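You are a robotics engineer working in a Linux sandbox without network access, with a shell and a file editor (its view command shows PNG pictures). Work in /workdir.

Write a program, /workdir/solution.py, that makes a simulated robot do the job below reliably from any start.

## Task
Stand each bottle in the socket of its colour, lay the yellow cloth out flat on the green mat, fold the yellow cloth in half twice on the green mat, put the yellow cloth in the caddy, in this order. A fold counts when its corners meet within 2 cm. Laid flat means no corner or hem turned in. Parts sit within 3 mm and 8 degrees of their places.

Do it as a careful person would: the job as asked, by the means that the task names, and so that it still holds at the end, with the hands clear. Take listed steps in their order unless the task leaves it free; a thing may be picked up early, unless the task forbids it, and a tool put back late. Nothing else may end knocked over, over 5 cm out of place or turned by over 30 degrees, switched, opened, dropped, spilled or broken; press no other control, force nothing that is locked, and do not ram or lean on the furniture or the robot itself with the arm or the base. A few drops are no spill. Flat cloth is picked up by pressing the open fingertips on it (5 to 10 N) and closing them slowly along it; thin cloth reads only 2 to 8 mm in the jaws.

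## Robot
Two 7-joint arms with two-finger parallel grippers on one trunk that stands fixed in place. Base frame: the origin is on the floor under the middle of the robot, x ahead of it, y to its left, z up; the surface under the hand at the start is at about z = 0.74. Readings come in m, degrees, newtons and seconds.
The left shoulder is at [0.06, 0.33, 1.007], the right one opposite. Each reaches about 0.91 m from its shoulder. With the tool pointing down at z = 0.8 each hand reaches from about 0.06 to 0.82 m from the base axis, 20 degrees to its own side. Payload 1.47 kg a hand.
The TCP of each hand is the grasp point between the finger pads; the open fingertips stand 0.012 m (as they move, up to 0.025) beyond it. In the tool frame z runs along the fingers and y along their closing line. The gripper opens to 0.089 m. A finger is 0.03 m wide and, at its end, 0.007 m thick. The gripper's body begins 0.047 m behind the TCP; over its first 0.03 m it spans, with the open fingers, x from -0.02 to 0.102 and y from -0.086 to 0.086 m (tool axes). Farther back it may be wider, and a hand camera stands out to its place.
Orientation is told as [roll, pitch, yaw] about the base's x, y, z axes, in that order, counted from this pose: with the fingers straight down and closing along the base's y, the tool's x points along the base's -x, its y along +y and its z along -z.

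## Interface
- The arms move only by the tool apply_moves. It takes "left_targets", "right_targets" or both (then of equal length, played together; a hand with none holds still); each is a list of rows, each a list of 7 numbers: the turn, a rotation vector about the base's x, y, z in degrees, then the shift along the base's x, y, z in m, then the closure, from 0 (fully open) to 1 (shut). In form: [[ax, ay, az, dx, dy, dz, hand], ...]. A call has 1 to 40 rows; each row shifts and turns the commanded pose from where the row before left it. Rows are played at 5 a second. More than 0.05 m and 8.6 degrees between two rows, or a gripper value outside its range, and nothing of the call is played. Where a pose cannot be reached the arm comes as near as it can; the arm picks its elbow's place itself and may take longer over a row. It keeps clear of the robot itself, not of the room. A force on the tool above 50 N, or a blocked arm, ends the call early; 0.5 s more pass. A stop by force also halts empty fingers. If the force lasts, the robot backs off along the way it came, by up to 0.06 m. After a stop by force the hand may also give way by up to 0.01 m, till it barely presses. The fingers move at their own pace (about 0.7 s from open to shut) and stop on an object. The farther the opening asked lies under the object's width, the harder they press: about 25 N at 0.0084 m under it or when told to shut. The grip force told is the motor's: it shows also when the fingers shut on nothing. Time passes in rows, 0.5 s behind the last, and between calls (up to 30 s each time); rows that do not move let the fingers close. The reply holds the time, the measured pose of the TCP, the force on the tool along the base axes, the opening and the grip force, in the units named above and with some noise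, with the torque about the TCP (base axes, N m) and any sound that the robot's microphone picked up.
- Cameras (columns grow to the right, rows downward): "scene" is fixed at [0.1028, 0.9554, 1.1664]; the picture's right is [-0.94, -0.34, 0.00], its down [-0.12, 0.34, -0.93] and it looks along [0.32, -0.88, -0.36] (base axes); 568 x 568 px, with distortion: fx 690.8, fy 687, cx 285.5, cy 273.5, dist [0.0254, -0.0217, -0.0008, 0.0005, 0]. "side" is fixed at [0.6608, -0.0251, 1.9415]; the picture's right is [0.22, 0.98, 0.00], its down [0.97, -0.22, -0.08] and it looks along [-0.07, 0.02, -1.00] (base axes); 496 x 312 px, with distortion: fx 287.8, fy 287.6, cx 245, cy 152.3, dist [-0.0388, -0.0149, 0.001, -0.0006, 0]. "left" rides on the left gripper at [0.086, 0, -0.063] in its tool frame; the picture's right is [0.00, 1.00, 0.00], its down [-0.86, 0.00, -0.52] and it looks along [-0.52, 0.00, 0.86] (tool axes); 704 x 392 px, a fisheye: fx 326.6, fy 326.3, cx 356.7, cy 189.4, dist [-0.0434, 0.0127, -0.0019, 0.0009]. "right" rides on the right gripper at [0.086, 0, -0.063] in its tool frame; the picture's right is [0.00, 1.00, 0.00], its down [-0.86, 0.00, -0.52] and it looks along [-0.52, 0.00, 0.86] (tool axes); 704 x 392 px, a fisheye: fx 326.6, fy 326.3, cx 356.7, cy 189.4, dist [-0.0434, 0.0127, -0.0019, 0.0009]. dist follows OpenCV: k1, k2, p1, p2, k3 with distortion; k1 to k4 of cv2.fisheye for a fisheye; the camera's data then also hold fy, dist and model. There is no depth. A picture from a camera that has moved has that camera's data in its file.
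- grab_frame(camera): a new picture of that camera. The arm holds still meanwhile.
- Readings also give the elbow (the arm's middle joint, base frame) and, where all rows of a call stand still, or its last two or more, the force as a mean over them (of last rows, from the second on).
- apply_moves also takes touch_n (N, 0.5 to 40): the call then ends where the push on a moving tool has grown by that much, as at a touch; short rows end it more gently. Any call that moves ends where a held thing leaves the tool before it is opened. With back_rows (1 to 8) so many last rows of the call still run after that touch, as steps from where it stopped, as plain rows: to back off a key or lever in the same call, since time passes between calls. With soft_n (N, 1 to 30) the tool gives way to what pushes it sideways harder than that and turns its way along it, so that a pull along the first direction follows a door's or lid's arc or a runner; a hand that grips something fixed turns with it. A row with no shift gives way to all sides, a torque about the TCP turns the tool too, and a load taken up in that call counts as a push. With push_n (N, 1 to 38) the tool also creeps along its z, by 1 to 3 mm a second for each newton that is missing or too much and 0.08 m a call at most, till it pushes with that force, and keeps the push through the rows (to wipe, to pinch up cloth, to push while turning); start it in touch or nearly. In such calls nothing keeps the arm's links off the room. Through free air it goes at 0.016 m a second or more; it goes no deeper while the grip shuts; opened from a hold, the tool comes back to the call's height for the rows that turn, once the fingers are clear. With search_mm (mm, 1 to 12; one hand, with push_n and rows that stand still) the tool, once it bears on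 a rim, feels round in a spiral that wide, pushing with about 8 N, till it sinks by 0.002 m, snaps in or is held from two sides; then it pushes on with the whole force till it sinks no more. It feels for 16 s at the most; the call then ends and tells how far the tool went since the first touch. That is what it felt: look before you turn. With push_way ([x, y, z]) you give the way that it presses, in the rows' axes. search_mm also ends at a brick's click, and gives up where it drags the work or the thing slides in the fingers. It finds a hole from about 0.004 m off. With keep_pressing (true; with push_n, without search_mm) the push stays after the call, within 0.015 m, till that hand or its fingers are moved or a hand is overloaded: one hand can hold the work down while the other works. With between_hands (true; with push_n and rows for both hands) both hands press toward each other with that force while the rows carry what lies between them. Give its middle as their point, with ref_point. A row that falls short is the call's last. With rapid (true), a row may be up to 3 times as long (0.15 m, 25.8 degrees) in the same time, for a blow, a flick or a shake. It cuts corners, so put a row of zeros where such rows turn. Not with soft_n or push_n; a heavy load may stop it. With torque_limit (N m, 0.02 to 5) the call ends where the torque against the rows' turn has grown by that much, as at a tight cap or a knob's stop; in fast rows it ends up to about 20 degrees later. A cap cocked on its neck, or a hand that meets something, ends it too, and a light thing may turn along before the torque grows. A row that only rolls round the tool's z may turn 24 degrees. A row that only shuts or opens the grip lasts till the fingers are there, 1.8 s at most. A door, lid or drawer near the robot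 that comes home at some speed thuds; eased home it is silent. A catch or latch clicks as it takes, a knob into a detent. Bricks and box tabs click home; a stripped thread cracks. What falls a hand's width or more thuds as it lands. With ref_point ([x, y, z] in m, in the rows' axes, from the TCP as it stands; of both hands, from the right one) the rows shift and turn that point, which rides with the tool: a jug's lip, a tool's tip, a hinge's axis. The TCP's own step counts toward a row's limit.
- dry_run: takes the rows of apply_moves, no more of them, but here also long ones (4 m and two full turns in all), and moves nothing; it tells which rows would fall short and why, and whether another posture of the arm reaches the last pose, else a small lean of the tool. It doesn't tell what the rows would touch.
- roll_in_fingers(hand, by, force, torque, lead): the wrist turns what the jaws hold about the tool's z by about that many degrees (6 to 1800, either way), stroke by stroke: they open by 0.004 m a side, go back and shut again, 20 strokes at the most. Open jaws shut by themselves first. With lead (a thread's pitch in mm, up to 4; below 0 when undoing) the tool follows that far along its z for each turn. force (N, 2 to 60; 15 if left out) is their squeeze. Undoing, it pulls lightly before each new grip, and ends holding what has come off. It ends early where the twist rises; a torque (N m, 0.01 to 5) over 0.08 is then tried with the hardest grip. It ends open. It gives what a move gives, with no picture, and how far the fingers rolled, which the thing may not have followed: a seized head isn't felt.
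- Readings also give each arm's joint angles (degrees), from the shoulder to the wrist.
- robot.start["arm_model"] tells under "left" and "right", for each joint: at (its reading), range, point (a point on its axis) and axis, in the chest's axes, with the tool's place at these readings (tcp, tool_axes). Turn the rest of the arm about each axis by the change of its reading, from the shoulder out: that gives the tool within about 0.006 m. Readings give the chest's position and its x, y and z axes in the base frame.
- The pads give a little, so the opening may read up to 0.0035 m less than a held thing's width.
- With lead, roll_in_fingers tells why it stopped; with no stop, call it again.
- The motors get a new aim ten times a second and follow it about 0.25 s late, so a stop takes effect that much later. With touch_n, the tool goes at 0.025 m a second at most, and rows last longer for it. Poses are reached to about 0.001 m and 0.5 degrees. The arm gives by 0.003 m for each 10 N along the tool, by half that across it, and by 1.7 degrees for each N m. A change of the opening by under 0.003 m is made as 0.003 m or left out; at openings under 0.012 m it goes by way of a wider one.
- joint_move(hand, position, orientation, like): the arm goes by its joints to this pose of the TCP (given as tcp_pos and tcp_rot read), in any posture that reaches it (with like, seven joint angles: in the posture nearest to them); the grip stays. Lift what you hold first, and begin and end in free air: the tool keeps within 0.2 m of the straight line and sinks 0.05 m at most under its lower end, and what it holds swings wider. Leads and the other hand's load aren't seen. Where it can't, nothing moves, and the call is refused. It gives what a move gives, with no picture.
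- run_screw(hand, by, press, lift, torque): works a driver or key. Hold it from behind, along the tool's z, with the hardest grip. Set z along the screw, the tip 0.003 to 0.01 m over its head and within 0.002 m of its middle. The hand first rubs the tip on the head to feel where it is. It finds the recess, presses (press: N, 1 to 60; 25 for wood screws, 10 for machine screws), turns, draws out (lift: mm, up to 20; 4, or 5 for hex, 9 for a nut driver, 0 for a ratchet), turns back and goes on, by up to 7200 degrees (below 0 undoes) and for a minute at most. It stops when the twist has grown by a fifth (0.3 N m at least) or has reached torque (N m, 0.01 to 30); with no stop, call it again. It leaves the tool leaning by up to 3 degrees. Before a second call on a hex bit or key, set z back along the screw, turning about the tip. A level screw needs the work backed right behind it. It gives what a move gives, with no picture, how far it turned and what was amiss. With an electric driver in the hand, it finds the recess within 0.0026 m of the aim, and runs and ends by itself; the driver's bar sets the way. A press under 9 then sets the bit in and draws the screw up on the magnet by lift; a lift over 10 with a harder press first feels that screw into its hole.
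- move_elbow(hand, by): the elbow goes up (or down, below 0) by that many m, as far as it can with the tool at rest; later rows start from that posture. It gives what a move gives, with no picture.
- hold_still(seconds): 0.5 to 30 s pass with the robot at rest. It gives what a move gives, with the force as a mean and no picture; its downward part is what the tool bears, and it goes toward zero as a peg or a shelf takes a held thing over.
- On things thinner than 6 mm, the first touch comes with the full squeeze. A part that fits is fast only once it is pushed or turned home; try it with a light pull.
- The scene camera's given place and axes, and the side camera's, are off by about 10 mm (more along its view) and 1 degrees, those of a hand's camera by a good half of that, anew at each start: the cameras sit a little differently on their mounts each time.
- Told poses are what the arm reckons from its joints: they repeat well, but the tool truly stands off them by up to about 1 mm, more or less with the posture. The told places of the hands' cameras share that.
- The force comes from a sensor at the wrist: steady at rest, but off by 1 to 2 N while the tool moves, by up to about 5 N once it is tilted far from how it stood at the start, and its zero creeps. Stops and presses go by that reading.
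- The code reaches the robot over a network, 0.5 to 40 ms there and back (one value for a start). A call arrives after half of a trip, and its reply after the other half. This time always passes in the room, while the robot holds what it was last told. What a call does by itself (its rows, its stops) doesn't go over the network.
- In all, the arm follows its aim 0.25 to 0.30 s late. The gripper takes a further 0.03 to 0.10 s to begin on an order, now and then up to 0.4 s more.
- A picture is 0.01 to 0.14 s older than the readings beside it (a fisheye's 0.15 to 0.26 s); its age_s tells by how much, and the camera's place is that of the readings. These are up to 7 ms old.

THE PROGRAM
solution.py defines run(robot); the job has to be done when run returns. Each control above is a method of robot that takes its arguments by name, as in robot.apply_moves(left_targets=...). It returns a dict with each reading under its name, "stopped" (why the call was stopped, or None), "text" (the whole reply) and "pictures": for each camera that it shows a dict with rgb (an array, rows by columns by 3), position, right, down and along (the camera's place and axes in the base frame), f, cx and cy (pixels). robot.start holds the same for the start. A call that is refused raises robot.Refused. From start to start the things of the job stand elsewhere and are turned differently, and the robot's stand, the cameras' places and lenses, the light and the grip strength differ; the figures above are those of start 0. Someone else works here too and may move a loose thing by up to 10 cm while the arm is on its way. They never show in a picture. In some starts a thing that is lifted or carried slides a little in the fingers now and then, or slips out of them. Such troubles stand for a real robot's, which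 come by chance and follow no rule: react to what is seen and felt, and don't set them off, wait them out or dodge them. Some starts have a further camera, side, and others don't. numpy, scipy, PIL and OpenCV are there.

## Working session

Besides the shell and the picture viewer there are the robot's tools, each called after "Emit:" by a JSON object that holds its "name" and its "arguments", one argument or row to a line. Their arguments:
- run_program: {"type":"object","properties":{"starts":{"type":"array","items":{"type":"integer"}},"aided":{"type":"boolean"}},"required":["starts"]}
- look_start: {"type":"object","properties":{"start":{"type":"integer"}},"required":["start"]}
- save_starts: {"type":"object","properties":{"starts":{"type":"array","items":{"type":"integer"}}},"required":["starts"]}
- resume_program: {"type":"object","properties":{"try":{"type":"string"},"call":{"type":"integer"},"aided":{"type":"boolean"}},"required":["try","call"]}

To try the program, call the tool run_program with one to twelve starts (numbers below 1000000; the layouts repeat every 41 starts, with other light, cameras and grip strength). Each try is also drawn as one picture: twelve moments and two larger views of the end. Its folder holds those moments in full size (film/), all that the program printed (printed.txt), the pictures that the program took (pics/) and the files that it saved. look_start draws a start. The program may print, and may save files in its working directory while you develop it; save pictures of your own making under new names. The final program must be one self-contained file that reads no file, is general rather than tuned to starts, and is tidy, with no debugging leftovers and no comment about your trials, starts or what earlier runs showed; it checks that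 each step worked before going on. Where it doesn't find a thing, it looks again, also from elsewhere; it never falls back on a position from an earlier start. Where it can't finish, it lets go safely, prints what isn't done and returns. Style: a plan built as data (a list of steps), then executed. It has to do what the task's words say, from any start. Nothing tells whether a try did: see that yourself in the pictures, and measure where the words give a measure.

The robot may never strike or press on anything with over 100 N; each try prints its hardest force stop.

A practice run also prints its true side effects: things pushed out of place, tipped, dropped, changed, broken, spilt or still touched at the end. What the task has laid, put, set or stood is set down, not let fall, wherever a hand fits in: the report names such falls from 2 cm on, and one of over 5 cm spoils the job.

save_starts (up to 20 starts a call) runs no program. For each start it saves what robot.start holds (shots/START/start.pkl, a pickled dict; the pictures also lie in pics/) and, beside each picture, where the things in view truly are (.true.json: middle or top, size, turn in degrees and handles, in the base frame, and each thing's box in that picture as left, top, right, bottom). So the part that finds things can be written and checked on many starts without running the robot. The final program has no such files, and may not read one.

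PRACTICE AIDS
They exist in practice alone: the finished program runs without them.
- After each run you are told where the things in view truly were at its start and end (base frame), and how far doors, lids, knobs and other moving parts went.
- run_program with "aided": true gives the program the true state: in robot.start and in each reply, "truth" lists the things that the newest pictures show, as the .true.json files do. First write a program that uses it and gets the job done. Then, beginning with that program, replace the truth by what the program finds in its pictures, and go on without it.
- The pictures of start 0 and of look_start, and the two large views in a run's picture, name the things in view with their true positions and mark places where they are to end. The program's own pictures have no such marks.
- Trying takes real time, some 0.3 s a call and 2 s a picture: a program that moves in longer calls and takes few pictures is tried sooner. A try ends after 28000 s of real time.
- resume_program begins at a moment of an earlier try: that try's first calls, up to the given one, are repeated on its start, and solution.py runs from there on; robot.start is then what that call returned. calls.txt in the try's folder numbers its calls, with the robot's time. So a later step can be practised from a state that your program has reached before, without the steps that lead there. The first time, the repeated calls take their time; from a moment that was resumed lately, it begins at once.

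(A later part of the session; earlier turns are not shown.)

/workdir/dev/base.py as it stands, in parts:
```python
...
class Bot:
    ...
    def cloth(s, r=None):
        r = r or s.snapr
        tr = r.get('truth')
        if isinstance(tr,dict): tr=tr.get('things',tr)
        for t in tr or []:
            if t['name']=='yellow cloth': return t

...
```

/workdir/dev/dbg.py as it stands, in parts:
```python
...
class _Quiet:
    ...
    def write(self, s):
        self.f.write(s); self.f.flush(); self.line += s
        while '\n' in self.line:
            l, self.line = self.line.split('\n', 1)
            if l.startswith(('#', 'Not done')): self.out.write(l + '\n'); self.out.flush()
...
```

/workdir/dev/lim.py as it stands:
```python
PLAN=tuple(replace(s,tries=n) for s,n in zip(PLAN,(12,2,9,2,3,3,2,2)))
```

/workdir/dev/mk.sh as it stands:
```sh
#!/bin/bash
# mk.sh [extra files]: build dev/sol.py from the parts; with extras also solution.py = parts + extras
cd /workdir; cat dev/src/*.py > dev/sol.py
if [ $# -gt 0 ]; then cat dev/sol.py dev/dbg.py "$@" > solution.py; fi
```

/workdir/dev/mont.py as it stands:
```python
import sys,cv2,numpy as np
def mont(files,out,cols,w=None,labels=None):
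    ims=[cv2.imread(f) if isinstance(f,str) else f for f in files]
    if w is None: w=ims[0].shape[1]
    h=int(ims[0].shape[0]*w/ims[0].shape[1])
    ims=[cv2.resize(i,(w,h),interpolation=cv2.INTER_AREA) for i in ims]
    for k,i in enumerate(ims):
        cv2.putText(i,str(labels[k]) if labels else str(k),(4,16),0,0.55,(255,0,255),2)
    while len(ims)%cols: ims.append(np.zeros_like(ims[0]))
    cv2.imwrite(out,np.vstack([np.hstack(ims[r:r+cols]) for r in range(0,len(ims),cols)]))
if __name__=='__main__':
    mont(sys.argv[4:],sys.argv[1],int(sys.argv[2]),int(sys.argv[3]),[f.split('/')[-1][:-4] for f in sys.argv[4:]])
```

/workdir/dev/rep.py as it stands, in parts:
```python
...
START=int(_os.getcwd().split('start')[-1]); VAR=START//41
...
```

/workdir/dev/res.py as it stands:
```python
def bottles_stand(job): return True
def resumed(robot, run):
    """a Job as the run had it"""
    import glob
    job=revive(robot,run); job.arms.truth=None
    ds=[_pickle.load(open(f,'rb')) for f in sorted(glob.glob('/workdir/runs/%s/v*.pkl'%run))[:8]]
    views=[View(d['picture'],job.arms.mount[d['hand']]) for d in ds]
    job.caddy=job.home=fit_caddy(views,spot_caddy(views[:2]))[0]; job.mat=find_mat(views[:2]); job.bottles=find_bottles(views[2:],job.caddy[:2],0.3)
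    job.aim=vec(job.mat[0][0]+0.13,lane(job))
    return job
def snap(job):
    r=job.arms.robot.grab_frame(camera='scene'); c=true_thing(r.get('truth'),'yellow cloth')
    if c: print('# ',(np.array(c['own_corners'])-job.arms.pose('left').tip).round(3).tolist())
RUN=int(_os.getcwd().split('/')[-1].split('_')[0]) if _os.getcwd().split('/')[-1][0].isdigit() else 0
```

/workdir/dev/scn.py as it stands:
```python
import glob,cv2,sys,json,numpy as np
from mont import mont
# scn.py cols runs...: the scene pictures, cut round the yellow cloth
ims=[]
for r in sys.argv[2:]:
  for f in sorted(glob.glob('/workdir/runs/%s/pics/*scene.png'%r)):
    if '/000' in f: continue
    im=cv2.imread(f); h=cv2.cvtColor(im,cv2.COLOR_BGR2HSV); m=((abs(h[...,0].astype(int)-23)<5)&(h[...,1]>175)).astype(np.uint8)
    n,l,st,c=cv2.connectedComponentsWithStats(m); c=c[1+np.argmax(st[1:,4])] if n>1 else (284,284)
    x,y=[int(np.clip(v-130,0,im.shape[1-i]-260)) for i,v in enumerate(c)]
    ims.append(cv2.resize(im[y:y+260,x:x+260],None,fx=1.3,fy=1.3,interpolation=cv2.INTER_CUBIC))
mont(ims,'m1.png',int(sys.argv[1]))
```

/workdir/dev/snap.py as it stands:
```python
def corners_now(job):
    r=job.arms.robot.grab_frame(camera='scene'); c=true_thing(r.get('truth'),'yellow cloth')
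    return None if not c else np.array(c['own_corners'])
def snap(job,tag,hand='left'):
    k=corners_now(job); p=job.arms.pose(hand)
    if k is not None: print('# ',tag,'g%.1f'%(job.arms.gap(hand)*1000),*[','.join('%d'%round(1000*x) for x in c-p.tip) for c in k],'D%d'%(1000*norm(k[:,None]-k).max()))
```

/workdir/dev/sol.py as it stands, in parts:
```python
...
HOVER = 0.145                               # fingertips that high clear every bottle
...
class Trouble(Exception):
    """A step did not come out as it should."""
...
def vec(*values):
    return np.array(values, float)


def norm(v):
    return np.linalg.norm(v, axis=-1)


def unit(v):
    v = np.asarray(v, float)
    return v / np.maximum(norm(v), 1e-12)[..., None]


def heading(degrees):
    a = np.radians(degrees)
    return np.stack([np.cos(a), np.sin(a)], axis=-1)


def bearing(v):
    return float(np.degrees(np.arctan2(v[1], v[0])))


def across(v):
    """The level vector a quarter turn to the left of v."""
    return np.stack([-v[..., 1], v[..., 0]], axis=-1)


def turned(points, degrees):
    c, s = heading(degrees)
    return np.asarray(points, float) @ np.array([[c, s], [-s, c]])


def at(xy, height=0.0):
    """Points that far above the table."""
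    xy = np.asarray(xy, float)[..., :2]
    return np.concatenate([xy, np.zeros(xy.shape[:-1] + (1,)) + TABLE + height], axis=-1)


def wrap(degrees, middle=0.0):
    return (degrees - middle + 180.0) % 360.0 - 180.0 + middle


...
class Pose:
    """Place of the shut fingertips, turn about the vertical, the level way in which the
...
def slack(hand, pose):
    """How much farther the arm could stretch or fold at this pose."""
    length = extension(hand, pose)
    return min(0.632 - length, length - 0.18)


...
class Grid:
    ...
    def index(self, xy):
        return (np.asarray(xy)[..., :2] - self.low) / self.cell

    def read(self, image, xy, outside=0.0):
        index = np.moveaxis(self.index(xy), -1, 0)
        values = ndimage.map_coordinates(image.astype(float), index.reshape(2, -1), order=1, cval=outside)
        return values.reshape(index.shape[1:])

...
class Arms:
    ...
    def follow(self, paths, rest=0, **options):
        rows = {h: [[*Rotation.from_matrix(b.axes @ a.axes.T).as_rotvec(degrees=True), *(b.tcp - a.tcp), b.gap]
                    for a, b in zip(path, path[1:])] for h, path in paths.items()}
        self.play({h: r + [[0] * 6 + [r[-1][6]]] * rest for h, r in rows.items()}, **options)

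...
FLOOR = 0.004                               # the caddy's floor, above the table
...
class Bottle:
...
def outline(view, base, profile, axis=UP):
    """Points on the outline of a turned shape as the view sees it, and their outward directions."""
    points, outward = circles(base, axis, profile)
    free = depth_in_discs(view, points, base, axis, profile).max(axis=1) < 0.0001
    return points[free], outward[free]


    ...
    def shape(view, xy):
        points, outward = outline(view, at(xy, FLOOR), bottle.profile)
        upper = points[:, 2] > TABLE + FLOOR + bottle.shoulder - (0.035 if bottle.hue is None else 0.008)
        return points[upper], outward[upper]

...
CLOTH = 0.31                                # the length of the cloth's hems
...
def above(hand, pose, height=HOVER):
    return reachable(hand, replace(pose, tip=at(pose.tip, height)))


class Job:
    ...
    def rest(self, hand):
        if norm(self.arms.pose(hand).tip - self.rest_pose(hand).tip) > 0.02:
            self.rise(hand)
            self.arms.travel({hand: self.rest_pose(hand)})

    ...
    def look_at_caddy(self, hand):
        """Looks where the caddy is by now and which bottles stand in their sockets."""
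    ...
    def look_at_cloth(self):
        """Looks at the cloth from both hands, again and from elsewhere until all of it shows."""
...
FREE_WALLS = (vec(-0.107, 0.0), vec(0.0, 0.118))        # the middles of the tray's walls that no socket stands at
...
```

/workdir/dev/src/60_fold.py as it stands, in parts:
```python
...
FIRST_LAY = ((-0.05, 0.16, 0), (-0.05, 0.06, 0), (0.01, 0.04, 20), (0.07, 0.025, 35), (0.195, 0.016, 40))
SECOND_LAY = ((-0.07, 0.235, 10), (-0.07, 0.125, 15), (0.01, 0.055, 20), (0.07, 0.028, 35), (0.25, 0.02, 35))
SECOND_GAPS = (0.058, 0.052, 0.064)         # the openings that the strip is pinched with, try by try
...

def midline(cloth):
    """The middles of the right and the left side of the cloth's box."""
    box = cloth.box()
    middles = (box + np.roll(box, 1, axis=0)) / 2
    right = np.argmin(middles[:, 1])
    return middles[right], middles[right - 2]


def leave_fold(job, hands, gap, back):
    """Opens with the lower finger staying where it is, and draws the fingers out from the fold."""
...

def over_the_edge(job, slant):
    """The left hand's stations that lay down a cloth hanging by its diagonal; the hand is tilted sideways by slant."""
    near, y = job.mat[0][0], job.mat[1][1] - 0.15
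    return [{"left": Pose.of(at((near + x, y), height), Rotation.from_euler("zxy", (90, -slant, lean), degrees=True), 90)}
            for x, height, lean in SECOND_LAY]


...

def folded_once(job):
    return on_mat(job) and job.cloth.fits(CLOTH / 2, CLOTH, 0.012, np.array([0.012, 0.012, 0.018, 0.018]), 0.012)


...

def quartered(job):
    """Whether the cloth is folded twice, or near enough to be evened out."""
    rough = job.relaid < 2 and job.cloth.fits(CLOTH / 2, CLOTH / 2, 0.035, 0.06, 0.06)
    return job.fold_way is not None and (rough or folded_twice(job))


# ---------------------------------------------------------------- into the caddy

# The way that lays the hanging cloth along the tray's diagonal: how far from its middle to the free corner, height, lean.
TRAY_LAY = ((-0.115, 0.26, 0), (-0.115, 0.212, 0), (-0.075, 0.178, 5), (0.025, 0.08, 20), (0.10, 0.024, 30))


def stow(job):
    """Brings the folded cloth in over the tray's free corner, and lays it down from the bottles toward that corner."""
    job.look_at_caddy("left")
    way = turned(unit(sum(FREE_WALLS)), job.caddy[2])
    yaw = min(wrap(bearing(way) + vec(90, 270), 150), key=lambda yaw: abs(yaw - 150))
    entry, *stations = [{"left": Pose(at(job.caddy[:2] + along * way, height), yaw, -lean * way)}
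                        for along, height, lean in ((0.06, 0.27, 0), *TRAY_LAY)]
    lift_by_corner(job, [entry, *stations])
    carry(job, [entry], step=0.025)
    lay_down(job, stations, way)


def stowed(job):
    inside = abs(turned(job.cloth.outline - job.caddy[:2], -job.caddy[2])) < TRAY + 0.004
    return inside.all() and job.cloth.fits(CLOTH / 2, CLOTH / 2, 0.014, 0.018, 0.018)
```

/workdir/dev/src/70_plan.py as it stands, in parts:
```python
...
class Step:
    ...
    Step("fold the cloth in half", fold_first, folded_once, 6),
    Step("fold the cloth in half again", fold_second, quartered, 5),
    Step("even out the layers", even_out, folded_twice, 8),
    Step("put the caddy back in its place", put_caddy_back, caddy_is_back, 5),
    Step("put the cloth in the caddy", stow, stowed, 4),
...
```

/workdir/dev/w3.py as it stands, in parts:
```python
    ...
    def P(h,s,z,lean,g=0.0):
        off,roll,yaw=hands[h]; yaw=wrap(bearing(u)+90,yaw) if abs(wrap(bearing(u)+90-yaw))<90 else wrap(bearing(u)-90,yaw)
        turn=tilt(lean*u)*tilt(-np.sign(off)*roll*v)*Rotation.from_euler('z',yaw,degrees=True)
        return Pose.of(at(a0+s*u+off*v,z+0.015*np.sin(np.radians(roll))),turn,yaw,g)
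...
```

Emit:
{"name": "resume_program", "arguments": {
  "try": "runs/045_start83",
  "call": 75,
  "aided": true
}}

```text
start 83: the program ran to its end; ended at 182 s after 29 calls; force stops 0; side effects: none; picture: runs/074_start83/film.png
truly, at the start (base frame, m): bike wash bottle middle [0.368, -0.117, 0.803], turned -110.0 degrees; wet lube bottle middle [0.36, -0.039, 0.799], turned -97.0 degrees; chain cleaner bottle middle [0.37, 0.035, 0.798], turned -84.0 degrees; dry lube bottle middle [0.472, 0.037, 0.799], turned -70.0 degrees; frame polish bottle middle [0.465, -0.035, 0.794], turned -70.0 degrees; tyre sealant bottle middle [0.474, -0.115, 0.801], turned -70.0 degrees; yellow cloth middle [0.503, 0.299, 0.76], its own corners [[0.525, 0.154, 0.741], [0.514, 0.3, 0.741], [0.388, 0.401, 0.741], [0.598, 0.312, 0.741]], 30% lying open; green mat top [0.56, 0.125, 0.74], turned -90.0 degrees; caddy top [0.425, -0.041, 0.744], turned -90.0 degrees; folded red jersey middle [0.455, -0.375, 0.771], turned -89.0 degrees; care caddy middle [0.46, -0.075, 0.755], turned -90.0 degrees; folded red jersey middle [0.465, -0.37, 0.75], turned -91.0 degrees
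truly, at the end (base frame, m): bike wash bottle middle [0.369, -0.125, 0.803], turned -110.0 degrees; wet lube bottle middle [0.361, -0.047, 0.799], turned -97.0 degrees; chain cleaner bottle middle [0.371, 0.027, 0.798], turned -84.0 degrees; dry lube bottle middle [0.473, 0.029, 0.799], turned -70.0 degrees; frame polish bottle middle [0.466, -0.043, 0.794], turned -70.0 degrees; tyre sealant bottle middle [0.475, -0.123, 0.801], turned -70.0 degrees; yellow cloth middle [0.421, 0.231, 0.744], its own corners [[0.347, 0.153, 0.746], [0.354, 0.152, 0.751], [0.351, 0.159, 0.749], [0.347, 0.158, 0.741]], 26% lying open; green mat top [0.56, 0.125, 0.74], turned -90.0 degrees; caddy top [0.426, -0.049, 0.744], turned -90.0 degrees; care caddy middle [0.461, -0.083, 0.755], turned -90.0 degrees; new bearing middle [0.588, 0.613, 0.762], turned -90.0 degrees
# look 2 start A0.53 |0.50 z 8 8 9 1 t153
# L 0.317 w 0.159 u -90 slack [np.float64(0.13)]
#  pressed g44.7 -79,-304,9 -74,8,9 -76,12,10 -78,-300,2 D316
# M [-0.05, 0.12, 0.05] [-4.9, -1.4, 14.2]
#  shut g7.5 -82,-284,6 -64,27,5 -64,33,1 -81,-280,-1 D317
# gaps [0.0075]
#  up g7.5 -75,-223,-61 -62,28,-7 -56,34,-13 -75,-218,-68 D262
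#  top g7.3 -79,-157,-115 -61,26,-3 -63,29,-5 -78,-152,-122 D216
#  laid g6.5 -78,-34,-2 -67,12,17 -66,21,20 -78,-30,-10 D60
#  left g23.5 -78,0,-94 -71,-1,-89 -74,6,-91 -78,5,-99 D13
# look 6 fold_second A0.27 box 157 158 161 161 f5 |0.26 z 6 11 9 1 d 14 xy 9 t182
```

```bash
cd /workdir/dev; python3 scn.py 6 074_start83; python3 - <<'EOF'
import glob,cv2,numpy as np
from mont import mont
a=cv2.imread('m1.png')
fs=sorted(glob.glob('/workdir/runs/074_start83/pics/*left.png'))[1:]
b=np.hstack([cv2.resize(cv2.imread(f)[60:392,156:556],None,fx=1.3,fy=1.3,interpolation=cv2.INTER_CUBIC) for f in fs])
w=max(a.shape[1],b.shape[1]); P=lambda x:np.pad(x,((0,0),(0,w-x.shape[1]),(0,0)))
cv2.imwrite('m1.png',np.vstack([P(a),P(b)]))
EOF
grep -v tuck ../runs/074_start83/log.txt | cut -c1-130 | tail -22
```

```text
# L 0.317 w 0.159 u -90 slack [np.float64(0.13)]
   . n5 t159.0 r2 l[0.4254, 0.4548, 0.8859] y180 l[-0.0, -3.0] F[0.0, -0.3, 0.4] g43.5 b[0.21 1.29] p[0.2  1.29] 
   . n4 t161.6 r1 l[0.4247, 0.4555, 0.7553] y180 l[-0.0, -3.0] F[0.2, -0.1, 0.2] g43.5 b[0.28 1.3 ] p[0.28 1.3 ] 
   . n3 t162.7 r2 l[0.426, 0.4564, 0.7433] y180 l[0.0, -2.0] F[0.0, -0.1, -0.4] g43.5 b[0.29 1.29] p[0.29 1.29] 
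   . n3 t163.9 r3 l[0.4261, 0.4572, 0.7393] y180 l[0.0, -2.0] F[-4.9, -1.4, 14.2] g44.7 b[0.29 1.29] p[0.29 1.29] 
#  pressed g44.7 -79,-304,9 -74,8,9 -76,12,10 -78,-300,2 D316
# M [-0.05, 0.12, 0.05] [-4.9, -1.4, 14.2]
   . n9 t166.3 r9 l[0.4282, 0.4398, 0.7417] y180 l[0.0, -11.0] F[-0.8, 6.4, 10.5] g7.5 b[0.3  1.29] p[0.3  1.29] 
#  shut g7.5 -82,-284,6 -64,27,5 -64,33,1 -81,-280,-1 D317
# gaps [0.0075]
   . n8 t168.4 r9 l[0.4219, 0.3784, 0.8087] y179 l[-0.0, -16.0] F[-0.2, -0.1, -0.3] g7.5 b[0.24 1.3 ] p[0.24 1.3 ] 
#  up g7.5 -75,-223,-61 -62,28,-7 -56,34,-13 -75,-218,-68 D262
   . n7 t170.4 r7 l[0.425, 0.3118, 0.863] y180 l[-0.0, -0.0] F[0.0, -0.1, -0.3] g7.3 b[0.18 1.28] p[0.18 1.28] 
#  top g7.3 -79,-157,-115 -61,26,-3 -63,29,-5 -78,-152,-122 D216
   . n14 t173.8 r12 l[0.4254, 0.1892, 0.7508] y180 l[0.0, 45.0] F[0.3, -0.3, 0.2] g6.5 b[0.24 1.25] p[0.24 1.25] 
#  laid g6.5 -78,-34,-2 -67,12,17 -66,21,20 -78,-30,-10 D60
   . n2 t174.7 r3 l[0.4249, 0.1976, 0.7586] y180 l[0.0, 45.0] F[0.2, -0.6, 0.4] g23.5 b[0.25 1.26] p[0.25 1.26] 
   . n5 t176.3 r3 l[0.4253, 0.1528, 0.8396] y180 l[0.0, 45.0] F[0.4, -0.3, 0.0] g23.5 b[0.24 1.27] p[0.24 1.27] 
#  left g23.5 -78,0,-94 -71,-1,-89 -74,6,-91 -78,5,-99 D13
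   . n3 t177.4 r1 l[0.4258, 0.1529, 0.9402] y180 l[0.0, 45.0] F[0.5, -0.3, 0.4] g23.5 b[0.25 1.3 ] p[0.25 1.3 ] 
   . n13 t182.3 r2 l[0.4146, 0.4025, 1.0601] y180 l[22.0, 0.0] F[-0.1, -0.5, -0.1] g14.5 b[0.2  1.26] p[0.19 1.26] r[0.4146, 0.062
# look 6 fold_second A0.27 box 157 158 161 161 f5 |0.26 z 6 11 9 1 d 14 xy 9 t182
```

View /workdir/dev/m1.png

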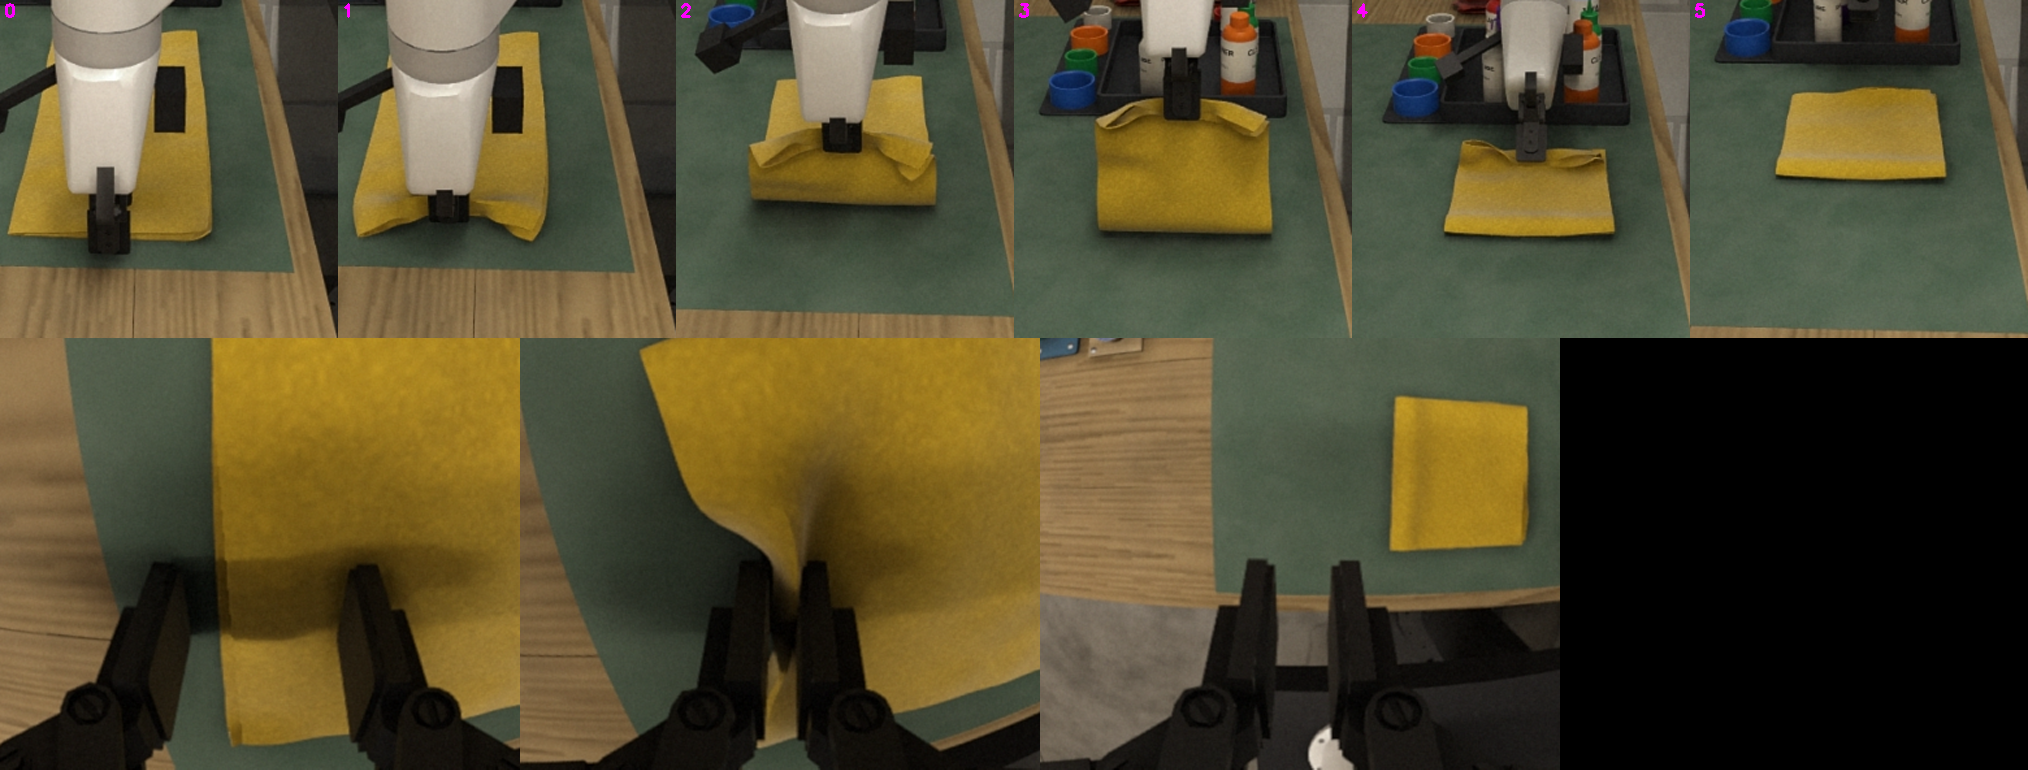

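```bash
cd /workdir/dev; mkdir -p src_v2; cp src/* src_v2/; python3 - <<'EOF'
s=open('src/60_fold.py').read()
a=s.index('SECOND_LAY ='); b=s.index('\n\ndef midline')
s=s[:a]+'''BITE, BEYOND = 0.036, 0.008                 # how far inside and outside an edge the fingers are set to scoop it up
FLAP = CLOTH / 2 - BITE                     # what hangs from the fingers then
TWO_LAYERS, FOUR_LAYERS = 0.002, 0.005      # their thickness under a fingertip
'''+s[b:]
a=s.index('def over_the_edge'); b=s.index('def folded_once')
s=s[:a]+'''def scoop(job, edge, inward, thickness, yaw, onward):
    """Holds the layers down with one fingertip of the left hand while the other one, sliding on the mat, rucks up their edge."""
    arms, aside = job.arms, abs((job.cloth.outline - edge) @ across(inward))
    edge = edge + inward * ((job.cloth.outline[aside < 0.02] - edge) @ inward).min()
    path = [Pose(at(edge + (BITE - gap / 2) * inward, thickness / 2), yaw, inward * np.degrees(thickness / (gap + 0.007)), gap)
            for gap in (*np.arange(BITE + BEYOND, 0.011, -0.004), 0.0)]
    job.rest("right")
    press(job, {"left": path[0]}, 10, onward)
    arms.follow({"left": path}, push_n=10, push_way=[0, 0, -1])
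    if arms.gap("left") < 0.0034:
        arms.follow({"left": path[::-1]}, push_n=10, push_way=[0, 0, -1])
        raise Trouble("the fingers missed some of the layers")


def swing(fold, way, length, yaw, lean, floor=0.0):
    """The left hand's stations from upright over a fold, down along that way, to where a flap of that length lies flat."""
    stations = []
    for angle, share in ((90, 0.0), (70, 0.33), (45, 0.7), (25, 1.0), (12, 1.0)):
        along, height = length * heading(angle) * (0.485 + 0.5 / heading(angle).sum())
        stations.append(Pose(at(fold + along * way, floor + height + 0.002), yaw, -share * lean * way))
    return [{"left": pose} for pose in (*stations, Pose(at(fold + length * way, floor + 0.011), yaw, -lean * way))]


def fold_second(job):
    """Scoops up the strip's right end by its middle and lays it on the left end."""
    right, left = midline(job.cloth)
    middle, way, length = (left + right) / 2, unit(left - right), norm(left - right) / 2 - BITE
    yaw = bearing(way) + 90
    stations = swing(middle, -way, length, yaw, 20)[-3:0:-1] + swing(middle, way, length, yaw, 45)
    scoop(job, right, way, TWO_LAYERS, yaw, stations)
    job.aim, job.fold_way = (middle + left) / 2, way
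    carry(job, stations, step=0.015)
    leave_fold(job, ["left"], 0.024, 0.045)


'''+s[b:]
a=s.index('def quartered'); b=s.index('def stowed')
s=s[:a]+'''# ---------------------------------------------------------------- into the caddy

def stow(job):
    """Scoops up the folded cloth by its open side, and lays it down in the tray toward a wall that has no bottles."""
    job.look_at_caddy("left")
    right, left = midline(job.cloth)
    middle, inward, yaw = job.caddy[:2], unit(right - left), bearing(left - right) + 90
    options = []
    for wall in FREE_WALLS:
        way = turned(unit(wall), job.caddy[2])
        end_yaw = wrap(bearing(way) + 90, 160)
        stations = swing(middle - CLOTH / 4 * way, way, FLAP, end_yaw, 30, FLOOR)
        options.append((min(slack("left", s["left"]) for s in stations) - 2e-4 * abs(end_yaw - 160), way, stations))
    _, way, stations = max(options, key=lambda option: option[0])
    lifted = swing(right, -inward, FLAP, yaw, 20)[-3::-1]
    high = [{"left": above("left", s["left"], FLAP + HOVER)} for s in (lifted[-1], stations[0])]
    scoop(job, left, inward, FOUR_LAYERS, yaw, lifted + high + stations)
    carry(job, lifted + high, step=0.015, rest=6)
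    job.aim = middle
    carry(job, stations, step=0.015)
    leave_fold(job, ["left"], 0.028, 0.03)


'''+s[b:]
open('src/60_fold.py','w').write(s)
s=open('src/70_plan.py').read()
s=s.replace('''    Step("fold the cloth in half again", fold_second, quartered, 5),
    Step("even out the layers", even_out, folded_twice, 8),
''','''    Step("fold the cloth in half again", fold_second, folded_twice, 6),
''')
open('src/70_plan.py','w').write(s)
EOF
echo "PLAN=tuple(replace(s,tries=n) for s,n in zip(PLAN,(12,2,9,2,3,2,2)))" > lim.py
cat > w5.py <<'EOF'
_scoop=scoop; _carry=carry; _press=press
def press(job,*a):
    _press(job,*a); r=job.arms.reply; F,M=r['left_force'],r['left_moment']; print('# M',M,F,'arm %.0f'%(1000*(M[0]-0.025*F[1])/F[2]))
def scoop(job,*a):
    _scoop(job,*a); snap(job,'shut')
def carry(job,*a,**k):
    _carry(job,*a,**k); snap(job,'carried')
def stow_on_mat(job,flip):
    right, left = midline(job.cloth); inward, yaw = unit(right - left), bearing(left - right) + 90
    way=-inward*flip; middle=vec(job.mat[0][0]+0.16,job.mat[1][1]-0.12-0.1*(flip<0))
    stations = swing(middle - CLOTH / 4 * way, way, FLAP, yaw, 30, 0)
    lifted = swing(right, -inward, FLAP, yaw, 20)[-3::-1]
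    high = [{"left": above("left", s["left"], FLAP + HOVER)} for s in (lifted[-1], stations[0])]
    scoop(job, left, inward, FOUR_LAYERS, yaw, lifted + high + stations)
    carry(job, lifted + high, step=0.015, rest=6)
    job.aim = middle
    carry(job, stations, step=0.015)
    leave_fold(job, ["left"], 0.028, 0.03)
def run(robot):
    job=resumed(robot,'045_start%d'%START); job.look_at_cloth(); LAST[0]='fold_second'
    fold_second(job); job.look_at_cloth(); LAST[0]='stow'
    for flip in (1,1,-1): stow_on_mat(job,flip); job.look_at_cloth()
EOF
./mk.sh dev/rep.py dev/res.py dev/snap.py dev/w5.py; grep -n "moment\|_force" mock.py | head
```

```text
(no output)
```

Emit:
{"name": "resume_program", "arguments": {
  "try": "runs/045_start44",
  "call": 68,
  "aided": true
}}

```text
start 44: the program crashed; ended at 159 s after 10 calls; force stops 0; side effects: care cloth is still touched; picture: runs/075_start44/film.png
truly, at the start (base frame, m): bike wash bottle middle [0.318, -0.117, 0.803], turned -110.0 degrees; wet lube bottle middle [0.31, -0.039, 0.799], turned -97.0 degrees; chain cleaner bottle middle [0.32, 0.035, 0.798], turned -84.0 degrees; dry lube bottle middle [0.422, 0.037, 0.799], turned -70.0 degrees; frame polish bottle middle [0.415, -0.035, 0.794], turned -70.0 degrees; tyre sealant bottle middle [0.424, -0.115, 0.801], turned -70.0 degrees; yellow cloth middle [0.466, 0.319, 0.761], its own corners [[0.502, 0.196, 0.743], [0.498, 0.315, 0.741], [0.348, 0.428, 0.741], [0.551, 0.316, 0.746]], 30% lying open; green mat top [0.51, 0.125, 0.74], turned -90.0 degrees; caddy top [0.375, -0.041, 0.744], turned -90.0 degrees; folded red jersey middle [0.405, -0.375, 0.771], turned -89.0 degrees; folded red jersey middle [0.415, -0.371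, 0.75], turned -91.0 degrees; care caddy middle [0.41, -0.075, 0.755], turned -90.0 degrees
truly, at the end (base frame, m): bike wash bottle middle [0.318, -0.117, 0.803], turned -110.0 degrees; wet lube bottle middle [0.31, -0.039, 0.799], turned -97.0 degrees; chain cleaner bottle middle [0.32, 0.035, 0.798], turned -84.0 degrees; dry lube bottle middle [0.422, 0.037, 0.799], turned -70.0 degrees; frame polish bottle middle [0.415, -0.035, 0.794], turned -70.0 degrees; tyre sealant bottle middle [0.424, -0.115, 0.801], turned -70.0 degrees; yellow cloth middle [0.375, 0.311, 0.742], its own corners [[0.302, 0.149, 0.748], [0.303, 0.463, 0.749], [0.302, 0.469, 0.749], [0.302, 0.159, 0.741]], 53% lying open; green mat top [0.51, 0.125, 0.74], turned -90.0 degrees; caddy top [0.375, -0.041, 0.744], turned -90.0 degrees; care caddy middle [0.41, -0.075, 0.755], turned -90.0 degrees; folded red jersey middle [0.405, -0.375, 0.771], turned -89.0 degrees; folded red jersey middle [0.415, -0.371, 0.75], turned -91.0 degrees; red junior jersey middle [0.723, 0.349, 0.772], its own corners (two of the hem, then the upper outer ends) [[0.644, 0.345, 0.741], [0.716, 0.353, 0.741], [0.772, 0.251, 0.741], [0.668, 0.426, 0.741]], the middle of its top edge [0.807, 0.327, 0.745], 21% lying open
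# look 2 start A0.53 |0.53 z 8 9 9 1 t148
# M [0.2, 0.14, 0.01] [-4.7, 1.3, 14.1] arm 12
Traceback (most recent call last):
  File "solution.py", line 1777, in run
    fold_second(job); job.look_at_cloth(); LAST[0]='stow'
    ~~~~~~~~~~~^^^^^
  File "solution.py", line 1495, in fold_second
    scoop(job, right, way, TWO_LAYERS, yaw, stations)
    ~~~~~^^^^^^^^^^^^^^^^^^^^^^^^^^^^^^^^^^^^^^^^^^^^
  File "solution.py", line 1761, in scoop
    _scoop(job,*a); snap(job,'shut')
    ~~~~~~^^^^^^^^
  File "solution.py", line 1474, in scoop
    arms.follow({"left": path}, push_n=10, push_way=[0, 0, -1])
    ~~~~~~~~~~~^^^^^^^^^^^^^^^^^^^^^^^^^^^^^^^^^^^^^^^^^^^^^^^^
  File "solution.py", line 434, in follow
    self.play({h: r + [[0] * 6 + [r[-1][6]]] * rest for h, r in rows.items()}, **options)
    ~~~~~~~~~^^^^^^^^^^^^^^^^^^^^^^^^^^^^^^^^^^^^^^^^^^^^^^^^^^^^^^^^^^^^^^^^^^^^^^^^^^^^
  File "solution.py", line 1632, in _log_play
    _play(self, rows, **options)
    ~~~~~^^^^^^^^^^^^^^^^^^^^^^^
  File "solution.py", line 412, in play
    self.reply = self.robot.apply_moves(**targets, **options)
                 ~~~~~~~~~~~~~~~~~~~~~~^^^^^^^^^^^^^^^^^^^^^^
Refused: row 9 steps farther than a row can; nothing moved
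```

```bash
cd /workdir/dev; sed -i 's|inward \* np.degrees(thickness / (gap + 0.007)), gap)|inward * np.degrees(thickness / max(gap + 0.007, 0.017)), gap)|' src/60_fold.py; ./mk.sh dev/rep.py dev/res.py dev/snap.py dev/w5.py; cat mock.py
```

```text
# a kinematic stand-in for the robot, to try the ways of the hands without the simulator
import sys,pickle,glob; sys.path.insert(0,'/workdir/dev')
from off import *
class Mock:
    class Refused(Exception): pass
    def __init__(self,state=None):
        self.start=pickle.load(open(sorted(glob.glob('/workdir/shots/*/start.pkl'))[0],'rb'))
        if state: self.start={**self.start,**state}
        self.s={k:v for k,v in self.start.items()}; self.ch={h:Chain(h,self.start['arm_model'][h],self.start['chest position']) for h in HANDS}
        self.q={h:np.array(self.start[h+'_joint angles']) for h in HANDS}; self.out=0; self.calls=0; self.tucks=0; self.rows=0
        for h in HANDS: self.put(h)
    def put(self,h):
        tcp,ax,_,el=self.ch[h].solve(self.q[h]); self.s[h+'_tcp_pos']=tcp.tolist(); self.s[h+'_tcp_rot']=Rotation.from_matrix(ax@FINGERS_DOWN).as_euler('xyz',degrees=True).tolist(); self.s[h+'_joint angles']=self.q[h].tolist()
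        if h=='right': self.out=max(self.out,-el[:,1].min())
    def apply_moves(self,**k):
        self.calls+=1
        for h in HANDS:
            for r in k.get(h+'_targets',[]):
                assert norm(np.array(r[3:6]))<=0.05 and norm(np.array(r[:3]))<=8.6,r
                tcp,ax=self.ch[h].solve(self.q[h])[:2]; tcp=tcp+r[3:6]; ax=Rotation.from_rotvec(r[:3],degrees=True).as_matrix()@ax
                for _ in range(2): self.q[h]=self.ch[h].track(self.q[h],tcp,ax)
                self.put(h); self.s[h+"_finger_gap"]=max((1-r[6])*OPEN,getattr(self,"held",0.004)); self.rows+=1
        self.s['stopped']=None; self.s['text']=''; return dict(self.s)
    def joint_move(self,hand,position,orientation,like):
        self.tucks+=1; self.q[hand]=np.array(like); self.put(hand); return dict(self.s)
    def grab_frame(self,camera):
        if camera=='scene': return {}
        d=self.frames.pop(0)
        return dict(pictures={camera:d['picture']},truth=d['truth'])
```

Emit:
{"name": "resume_program", "arguments": {
  "try": "runs/045_start44",
  "call": 68,
  "aided": true
}}

```text
start 44: the program crashed; ended at 162 s after 10 calls; force stops 0; side effects: care cloth is still touched; picture: runs/076_start44/film.png
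truly, at the start (base frame, m): bike wash bottle middle [0.318, -0.117, 0.803], turned -110.0 degrees; wet lube bottle middle [0.31, -0.039, 0.799], turned -97.0 degrees; chain cleaner bottle middle [0.32, 0.035, 0.798], turned -84.0 degrees; dry lube bottle middle [0.422, 0.037, 0.799], turned -70.0 degrees; frame polish bottle middle [0.415, -0.035, 0.794], turned -70.0 degrees; tyre sealant bottle middle [0.424, -0.115, 0.801], turned -70.0 degrees; yellow cloth middle [0.466, 0.319, 0.761], its own corners [[0.502, 0.196, 0.743], [0.498, 0.315, 0.741], [0.348, 0.428, 0.741], [0.551, 0.316, 0.746]], 30% lying open; green mat top [0.51, 0.125, 0.74], turned -90.0 degrees; caddy top [0.375, -0.041, 0.744], turned -90.0 degrees; folded red jersey middle [0.405, -0.375, 0.771], turned -89.0 degrees; folded red jersey middle [0.415, -0.371, 0.75], turned -91.0 degrees; care caddy middle [0.41, -0.075, 0.755], turned -90.0 degrees
truly, at the end (base frame, m): bike wash bottle middle [0.318, -0.117, 0.803], turned -110.0 degrees; wet lube bottle middle [0.31, -0.039, 0.799], turned -97.0 degrees; chain cleaner bottle middle [0.32, 0.035, 0.798], turned -84.0 degrees; dry lube bottle middle [0.422, 0.037, 0.799], turned -70.0 degrees; frame polish bottle middle [0.415, -0.035, 0.794], turned -70.0 degrees; tyre sealant bottle middle [0.424, -0.115, 0.801], turned -70.0 degrees; yellow cloth middle [0.376, 0.31, 0.742], its own corners [[0.316, 0.147, 0.742], [0.303, 0.459, 0.749], [0.302, 0.465, 0.749], [0.328, 0.156, 0.742]], 51% lying open; green mat top [0.51, 0.125, 0.74], turned -90.0 degrees; caddy top [0.375, -0.041, 0.744], turned -90.0 degrees; care caddy middle [0.41, -0.075, 0.755], turned -90.0 degrees; folded red jersey middle [0.405, -0.375, 0.771], turned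 -89.0 degrees; folded red jersey middle [0.415, -0.371, 0.75], turned -91.0 degrees; red junior jersey middle [0.723, 0.349, 0.772], its own corners (two of the hem, then the upper outer ends) [[0.644, 0.345, 0.741], [0.716, 0.353, 0.741], [0.772, 0.251, 0.741], [0.668, 0.426, 0.741]], the middle of its top edge [0.807, 0.327, 0.745], 21% lying open
# look 2 start A0.53 |0.53 z 8 9 9 1 t147
# M [0.24, 0.15, -0.04] [-5.9, 2.3, 19.8] arm 9
Traceback (most recent call last):
  File "solution.py", line 1777, in run
    fold_second(job); job.look_at_cloth(); LAST[0]='stow'
    ~~~~~~~~~~~^^^^^
  File "solution.py", line 1495, in fold_second
    scoop(job, right, way, TWO_LAYERS, yaw, stations)
    ~~~~~^^^^^^^^^^^^^^^^^^^^^^^^^^^^^^^^^^^^^^^^^^^^
  File "solution.py", line 1761, in scoop
    _scoop(job,*a); snap(job,'shut')
    ~~~~~~^^^^^^^^
  File "solution.py", line 1477, in scoop
    raise Trouble("the fingers missed some of the layers")
<run_path>.Trouble: the fingers missed some of the layers
```

```bash
cd /workdir/dev; grep -v tuck ../runs/076_start44/log.txt | cut -c1-130 | tail -8; python3 -c "
import glob,cv2
from mont import mont
fs=sorted(glob.glob('/workdir/runs/076_start44/film/*.png'))[-5:]
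print(fs,cv2.imread(fs[0]).shape)
mont([cv2.imread(f) for f in fs[-3:]],'m1.png',3)"
```

```text
   . n12 t150.9 r2 r[0.27, -0.3196, 0.9992] y-180 l[0.0, -0.0] F[-0.2, -0.2, 0.0] g88.8 b[-0.35  1.22] p[-0.36  1.22] 
   . n10 t153.6 r3 l[0.3782, 0.1665, 0.8855] y180 l[-0.0, 2.0] F[-0.4, -0.1, -0.4] g44.0 b[0.16 1.24] p[0.16 1.24] 
   . n4 t155.2 r1 l[0.3795, 0.1671, 0.7543] y180 l[0.0, 2.0] F[-0.5, 0.1, 0.4] g44.0 b[0.18 1.28] p[0.24 1.31] 
   . n3 t156.4 r2 l[0.379, 0.1665, 0.7442] y180 l[0.0, 2.0] F[-0.3, -0.1, -0.2] g44.0 b[0.16 1.27] p[0.16 1.27] 
   . n3 t157.6 r4 l[0.3797, 0.1653, 0.7391] y180 l[-0.0, 2.0] F[-5.9, 2.3, 19.8] g45.5 b[0.16 1.27] p[0.16 1.27] 
# M [0.24, 0.15, -0.04] [-5.9, 2.3, 19.8] arm 9
   . n9 t160.0 r10 l[0.3811, 0.1853, 0.7411] y180 l[0.0, 6.0] F[-0.2, -2.6, 8.1] g3.3 b[0.15 1.26] p[0.15 1.26] 
   . n9 t162.4 r9 l[0.3808, 0.1667, 0.7396] y180 l[-0.0, 2.0] F[-0.2, 2.4, 7.1] g44.4 b[0.16 1.27] p[0.16 1.27] 
['/workdir/runs/076_start44/film/07_160s.png', '/workdir/runs/076_start44/film/08_160s.png', '/workdir/runs/076_start44/film/09_160s.png', '/workdir/runs/076_start44/film/10_162s.png', '/workdir/runs/076_start44/film/11_162s.png'] (400, 640, 3)
```

View /workdir/dev/m1.png

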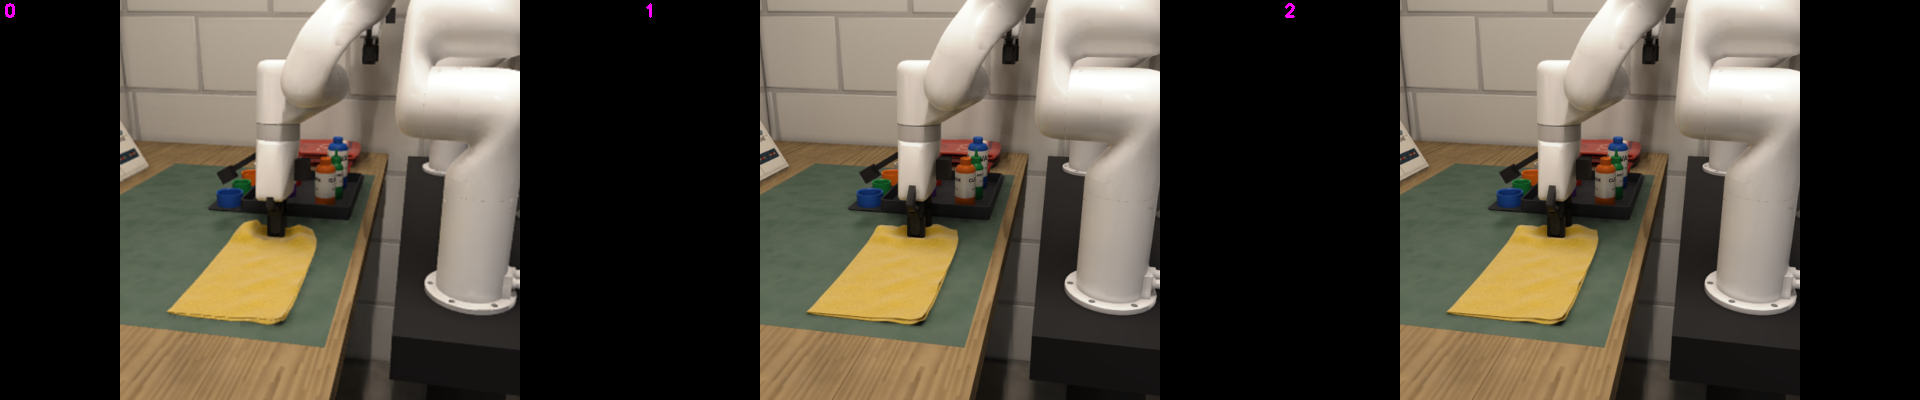

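```bash
cd /workdir/dev; sed -i 's|if arms.gap("left") < 0.0034:|if arms.gap("left") < 0.0015:|' src/60_fold.py; ./mk.sh dev/rep.py dev/res.py dev/snap.py dev/w5.py
```

```text
(no output)
```

Emit:
{"name": "resume_program", "arguments": {
  "try": "runs/045_start44",
  "call": 68,
  "aided": true
}}

```text
start 44: the program ran to its end; ended at 275 s after 71 calls; force stops 0; side effects: none; picture: runs/077_start44/film.png
truly, at the start (base frame, m): bike wash bottle middle [0.318, -0.117, 0.803], turned -110.0 degrees; wet lube bottle middle [0.31, -0.039, 0.799], turned -97.0 degrees; chain cleaner bottle middle [0.32, 0.035, 0.798], turned -84.0 degrees; dry lube bottle middle [0.422, 0.037, 0.799], turned -70.0 degrees; frame polish bottle middle [0.415, -0.035, 0.794], turned -70.0 degrees; tyre sealant bottle middle [0.424, -0.115, 0.801], turned -70.0 degrees; yellow cloth middle [0.466, 0.319, 0.761], its own corners [[0.502, 0.196, 0.743], [0.498, 0.315, 0.741], [0.348, 0.428, 0.741], [0.551, 0.316, 0.746]], 30% lying open; green mat top [0.51, 0.125, 0.74], turned -90.0 degrees; caddy top [0.375, -0.041, 0.744], turned -90.0 degrees; folded red jersey middle [0.405, -0.375, 0.771], turned -89.0 degrees; folded red jersey middle [0.415, -0.371, 0.75], turned -91.0 degrees; care caddy middle [0.41, -0.075, 0.755], turned -90.0 degrees
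truly, at the end (base frame, m): bike wash bottle middle [0.318, -0.117, 0.803], turned -110.0 degrees; wet lube bottle middle [0.31, -0.039, 0.799], turned -97.0 degrees; chain cleaner bottle middle [0.32, 0.035, 0.798], turned -84.0 degrees; dry lube bottle middle [0.422, 0.037, 0.799], turned -70.0 degrees; frame polish bottle middle [0.415, -0.035, 0.794], turned -70.0 degrees; tyre sealant bottle middle [0.424, -0.115, 0.801], turned -70.0 degrees; yellow cloth middle [0.396, 0.288, 0.753], its own corners [[0.375, 0.179, 0.741], [0.375, 0.188, 0.744], [0.372, 0.194, 0.745], [0.338, 0.281, 0.741]], 21% lying open; green mat top [0.51, 0.125, 0.74], turned -90.0 degrees; caddy top [0.375, -0.041, 0.744], turned -90.0 degrees; care caddy middle [0.41, -0.075, 0.755], turned -90.0 degrees; new bearing middle [0.538, 0.613, 0.762], turned -90.0 degrees; scrap tin middle [0.625, 0.575, 0.754], turned -90.0 degrees
# look 2 start A0.53 |0.53 z 8 9 9 1 t147
# M [0.27, 0.0, -0.02] [-6.1, 1.7, 18.7] arm 12
#  shut g3.7 -59,-36,10 -78,274,8 -79,281,8 -47,-23,6 D317
#  carried g3.0 -70,-3,32 -74,24,1 -75,31,1 -91,-170,-7 D201
# look 4 fold_second A0.33 box 135 149 202 243 f17 |0.33 z 8 8 9 1 d 203 xy 203 t174
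# M [0.11, 0.09, 0.07] [-4.7, 0.9, 11.2] arm 8
#  shut g6.3 -65,24,21 -58,24,3 -56,31,3 -97,-170,-2 D205
#  carried g3.7 -67,-7,23 -31,43,2 -30,46,0 -77,1,-213 D236
#  carried g3.7 -66,20,15 -64,13,-9 -61,19,-10 -99,-180,-5 D203
# look 6 stow A0.26 box 114 138 178 217 f18 |0.26 z 5 2 1 10 d 209 xy 209 t207
# M [-0.04, 0.04, 0.0] [-3.2, -0.8, 12.2] arm -2
#  shut g7.8 -53,14,34 -47,22,6 -34,30,9 -84,-169,5 D205
#  carried g4.1 -50,-13,36 -39,24,18 -39,23,15 -57,-25,-204 D240
#  carried g4.1 -54,17,30 -49,17,13 -46,16,10 -45,-193,7 D211
# look 8 stow A0.24 box 136 144 147 233 f38 |0.24 z 14 12 11 20 d 225 xy 225 t240
# M [-0.19, 0.04, -0.04] [-1.7, -1.1, 9.5] arm -17
#  shut g7.0 -43,-13,49 -42,-3,38 -44,-3,27 -47,-189,2 D189
#  carried g5.2 -39,-29,45 -38,-16,38 -43,2,28 -68,-40,-201 D247
#  carried g5.2 -30,-50,23 -33,-34,25 -41,-19,23 -75,42,-11 D107
# look 10 stow A0.20 box 115 136 159 170 f40 |0.21 z 1 4 5 1 d 109 xy 109 t274
```

```bash
cd /workdir/dev; sed -i 's|^BITE, BEYOND = 0.036, 0.008 |BITE, BEYOND = 0.056, 0.006 |' src/60_fold.py; sed -i "s|_scoop(job,\*a); snap(job,'shut')|_scoop(job,*a); snap(job,'shut'); job.arms.look('left')|; s|for flip in (1,1,-1): stow_on_mat(job,flip); job.look_at_cloth()|for flip in (1,1):\n        if job.cloth.area<0.3*CLOTH**2 and job.cloth.sides()[3]<0.19: stow_on_mat(job,flip); job.look_at_cloth()|" w5.py; ./mk.sh dev/rep.py dev/res.py dev/snap.py dev/w5.py
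```

```text
(no output)
```

Emit:
{"name": "resume_program", "arguments": {
  "try": "runs/045_start44",
  "call": 68,
  "aided": true
}}

```text
start 44: the program ran to its end; ended at 177 s after 21 calls; force stops 0; side effects: none; picture: runs/078_start44/film.png
truly, at the start (base frame, m): bike wash bottle middle [0.318, -0.117, 0.803], turned -110.0 degrees; wet lube bottle middle [0.31, -0.039, 0.799], turned -97.0 degrees; chain cleaner bottle middle [0.32, 0.035, 0.798], turned -84.0 degrees; dry lube bottle middle [0.422, 0.037, 0.799], turned -70.0 degrees; frame polish bottle middle [0.415, -0.035, 0.794], turned -70.0 degrees; tyre sealant bottle middle [0.424, -0.115, 0.801], turned -70.0 degrees; yellow cloth middle [0.466, 0.319, 0.761], its own corners [[0.502, 0.196, 0.743], [0.498, 0.315, 0.741], [0.348, 0.428, 0.741], [0.551, 0.316, 0.746]], 30% lying open; green mat top [0.51, 0.125, 0.74], turned -90.0 degrees; caddy top [0.375, -0.041, 0.744], turned -90.0 degrees; folded red jersey middle [0.405, -0.375, 0.771], turned -89.0 degrees; folded red jersey middle [0.415, -0.371, 0.75], turned -91.0 degrees; care caddy middle [0.41, -0.075, 0.755], turned -90.0 degrees
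truly, at the end (base frame, m): bike wash bottle middle [0.318, -0.117, 0.803], turned -110.0 degrees; wet lube bottle middle [0.31, -0.039, 0.799], turned -97.0 degrees; chain cleaner bottle middle [0.32, 0.035, 0.798], turned -84.0 degrees; dry lube bottle middle [0.422, 0.037, 0.799], turned -70.0 degrees; frame polish bottle middle [0.415, -0.035, 0.794], turned -70.0 degrees; tyre sealant bottle middle [0.424, -0.115, 0.801], turned -70.0 degrees; yellow cloth middle [0.374, 0.37, 0.747], its own corners [[0.3, 0.46, 0.751], [0.304, 0.46, 0.748], [0.304, 0.466, 0.749], [0.322, 0.269, 0.757]], 31% lying open; green mat top [0.51, 0.125, 0.74], turned -90.0 degrees; caddy top [0.375, -0.041, 0.744], turned -90.0 degrees; new bearing middle [0.538, 0.613, 0.762], turned -90.0 degrees; scrap tin middle [0.625, 0.575, 0.754], turned -90.0 degrees
# look 2 start A0.53 |0.53 z 8 9 9 1 t147
# M [0.15, 0.04, -0.01] [-4.9, 0.8, 14.2] arm 9
#  shut g10.7 -52,-49,0 -79,252,8 -80,259,8 -56,-40,0 D309
#  carried g3.0 -68,-22,17 -71,40,1 -72,46,1 -54,-149,10 D196
# look 5 fold_second A0.31 box 148 167 210 216 f60 |0.31 z 11 8 9 17 d 198 xy 198 t176
```

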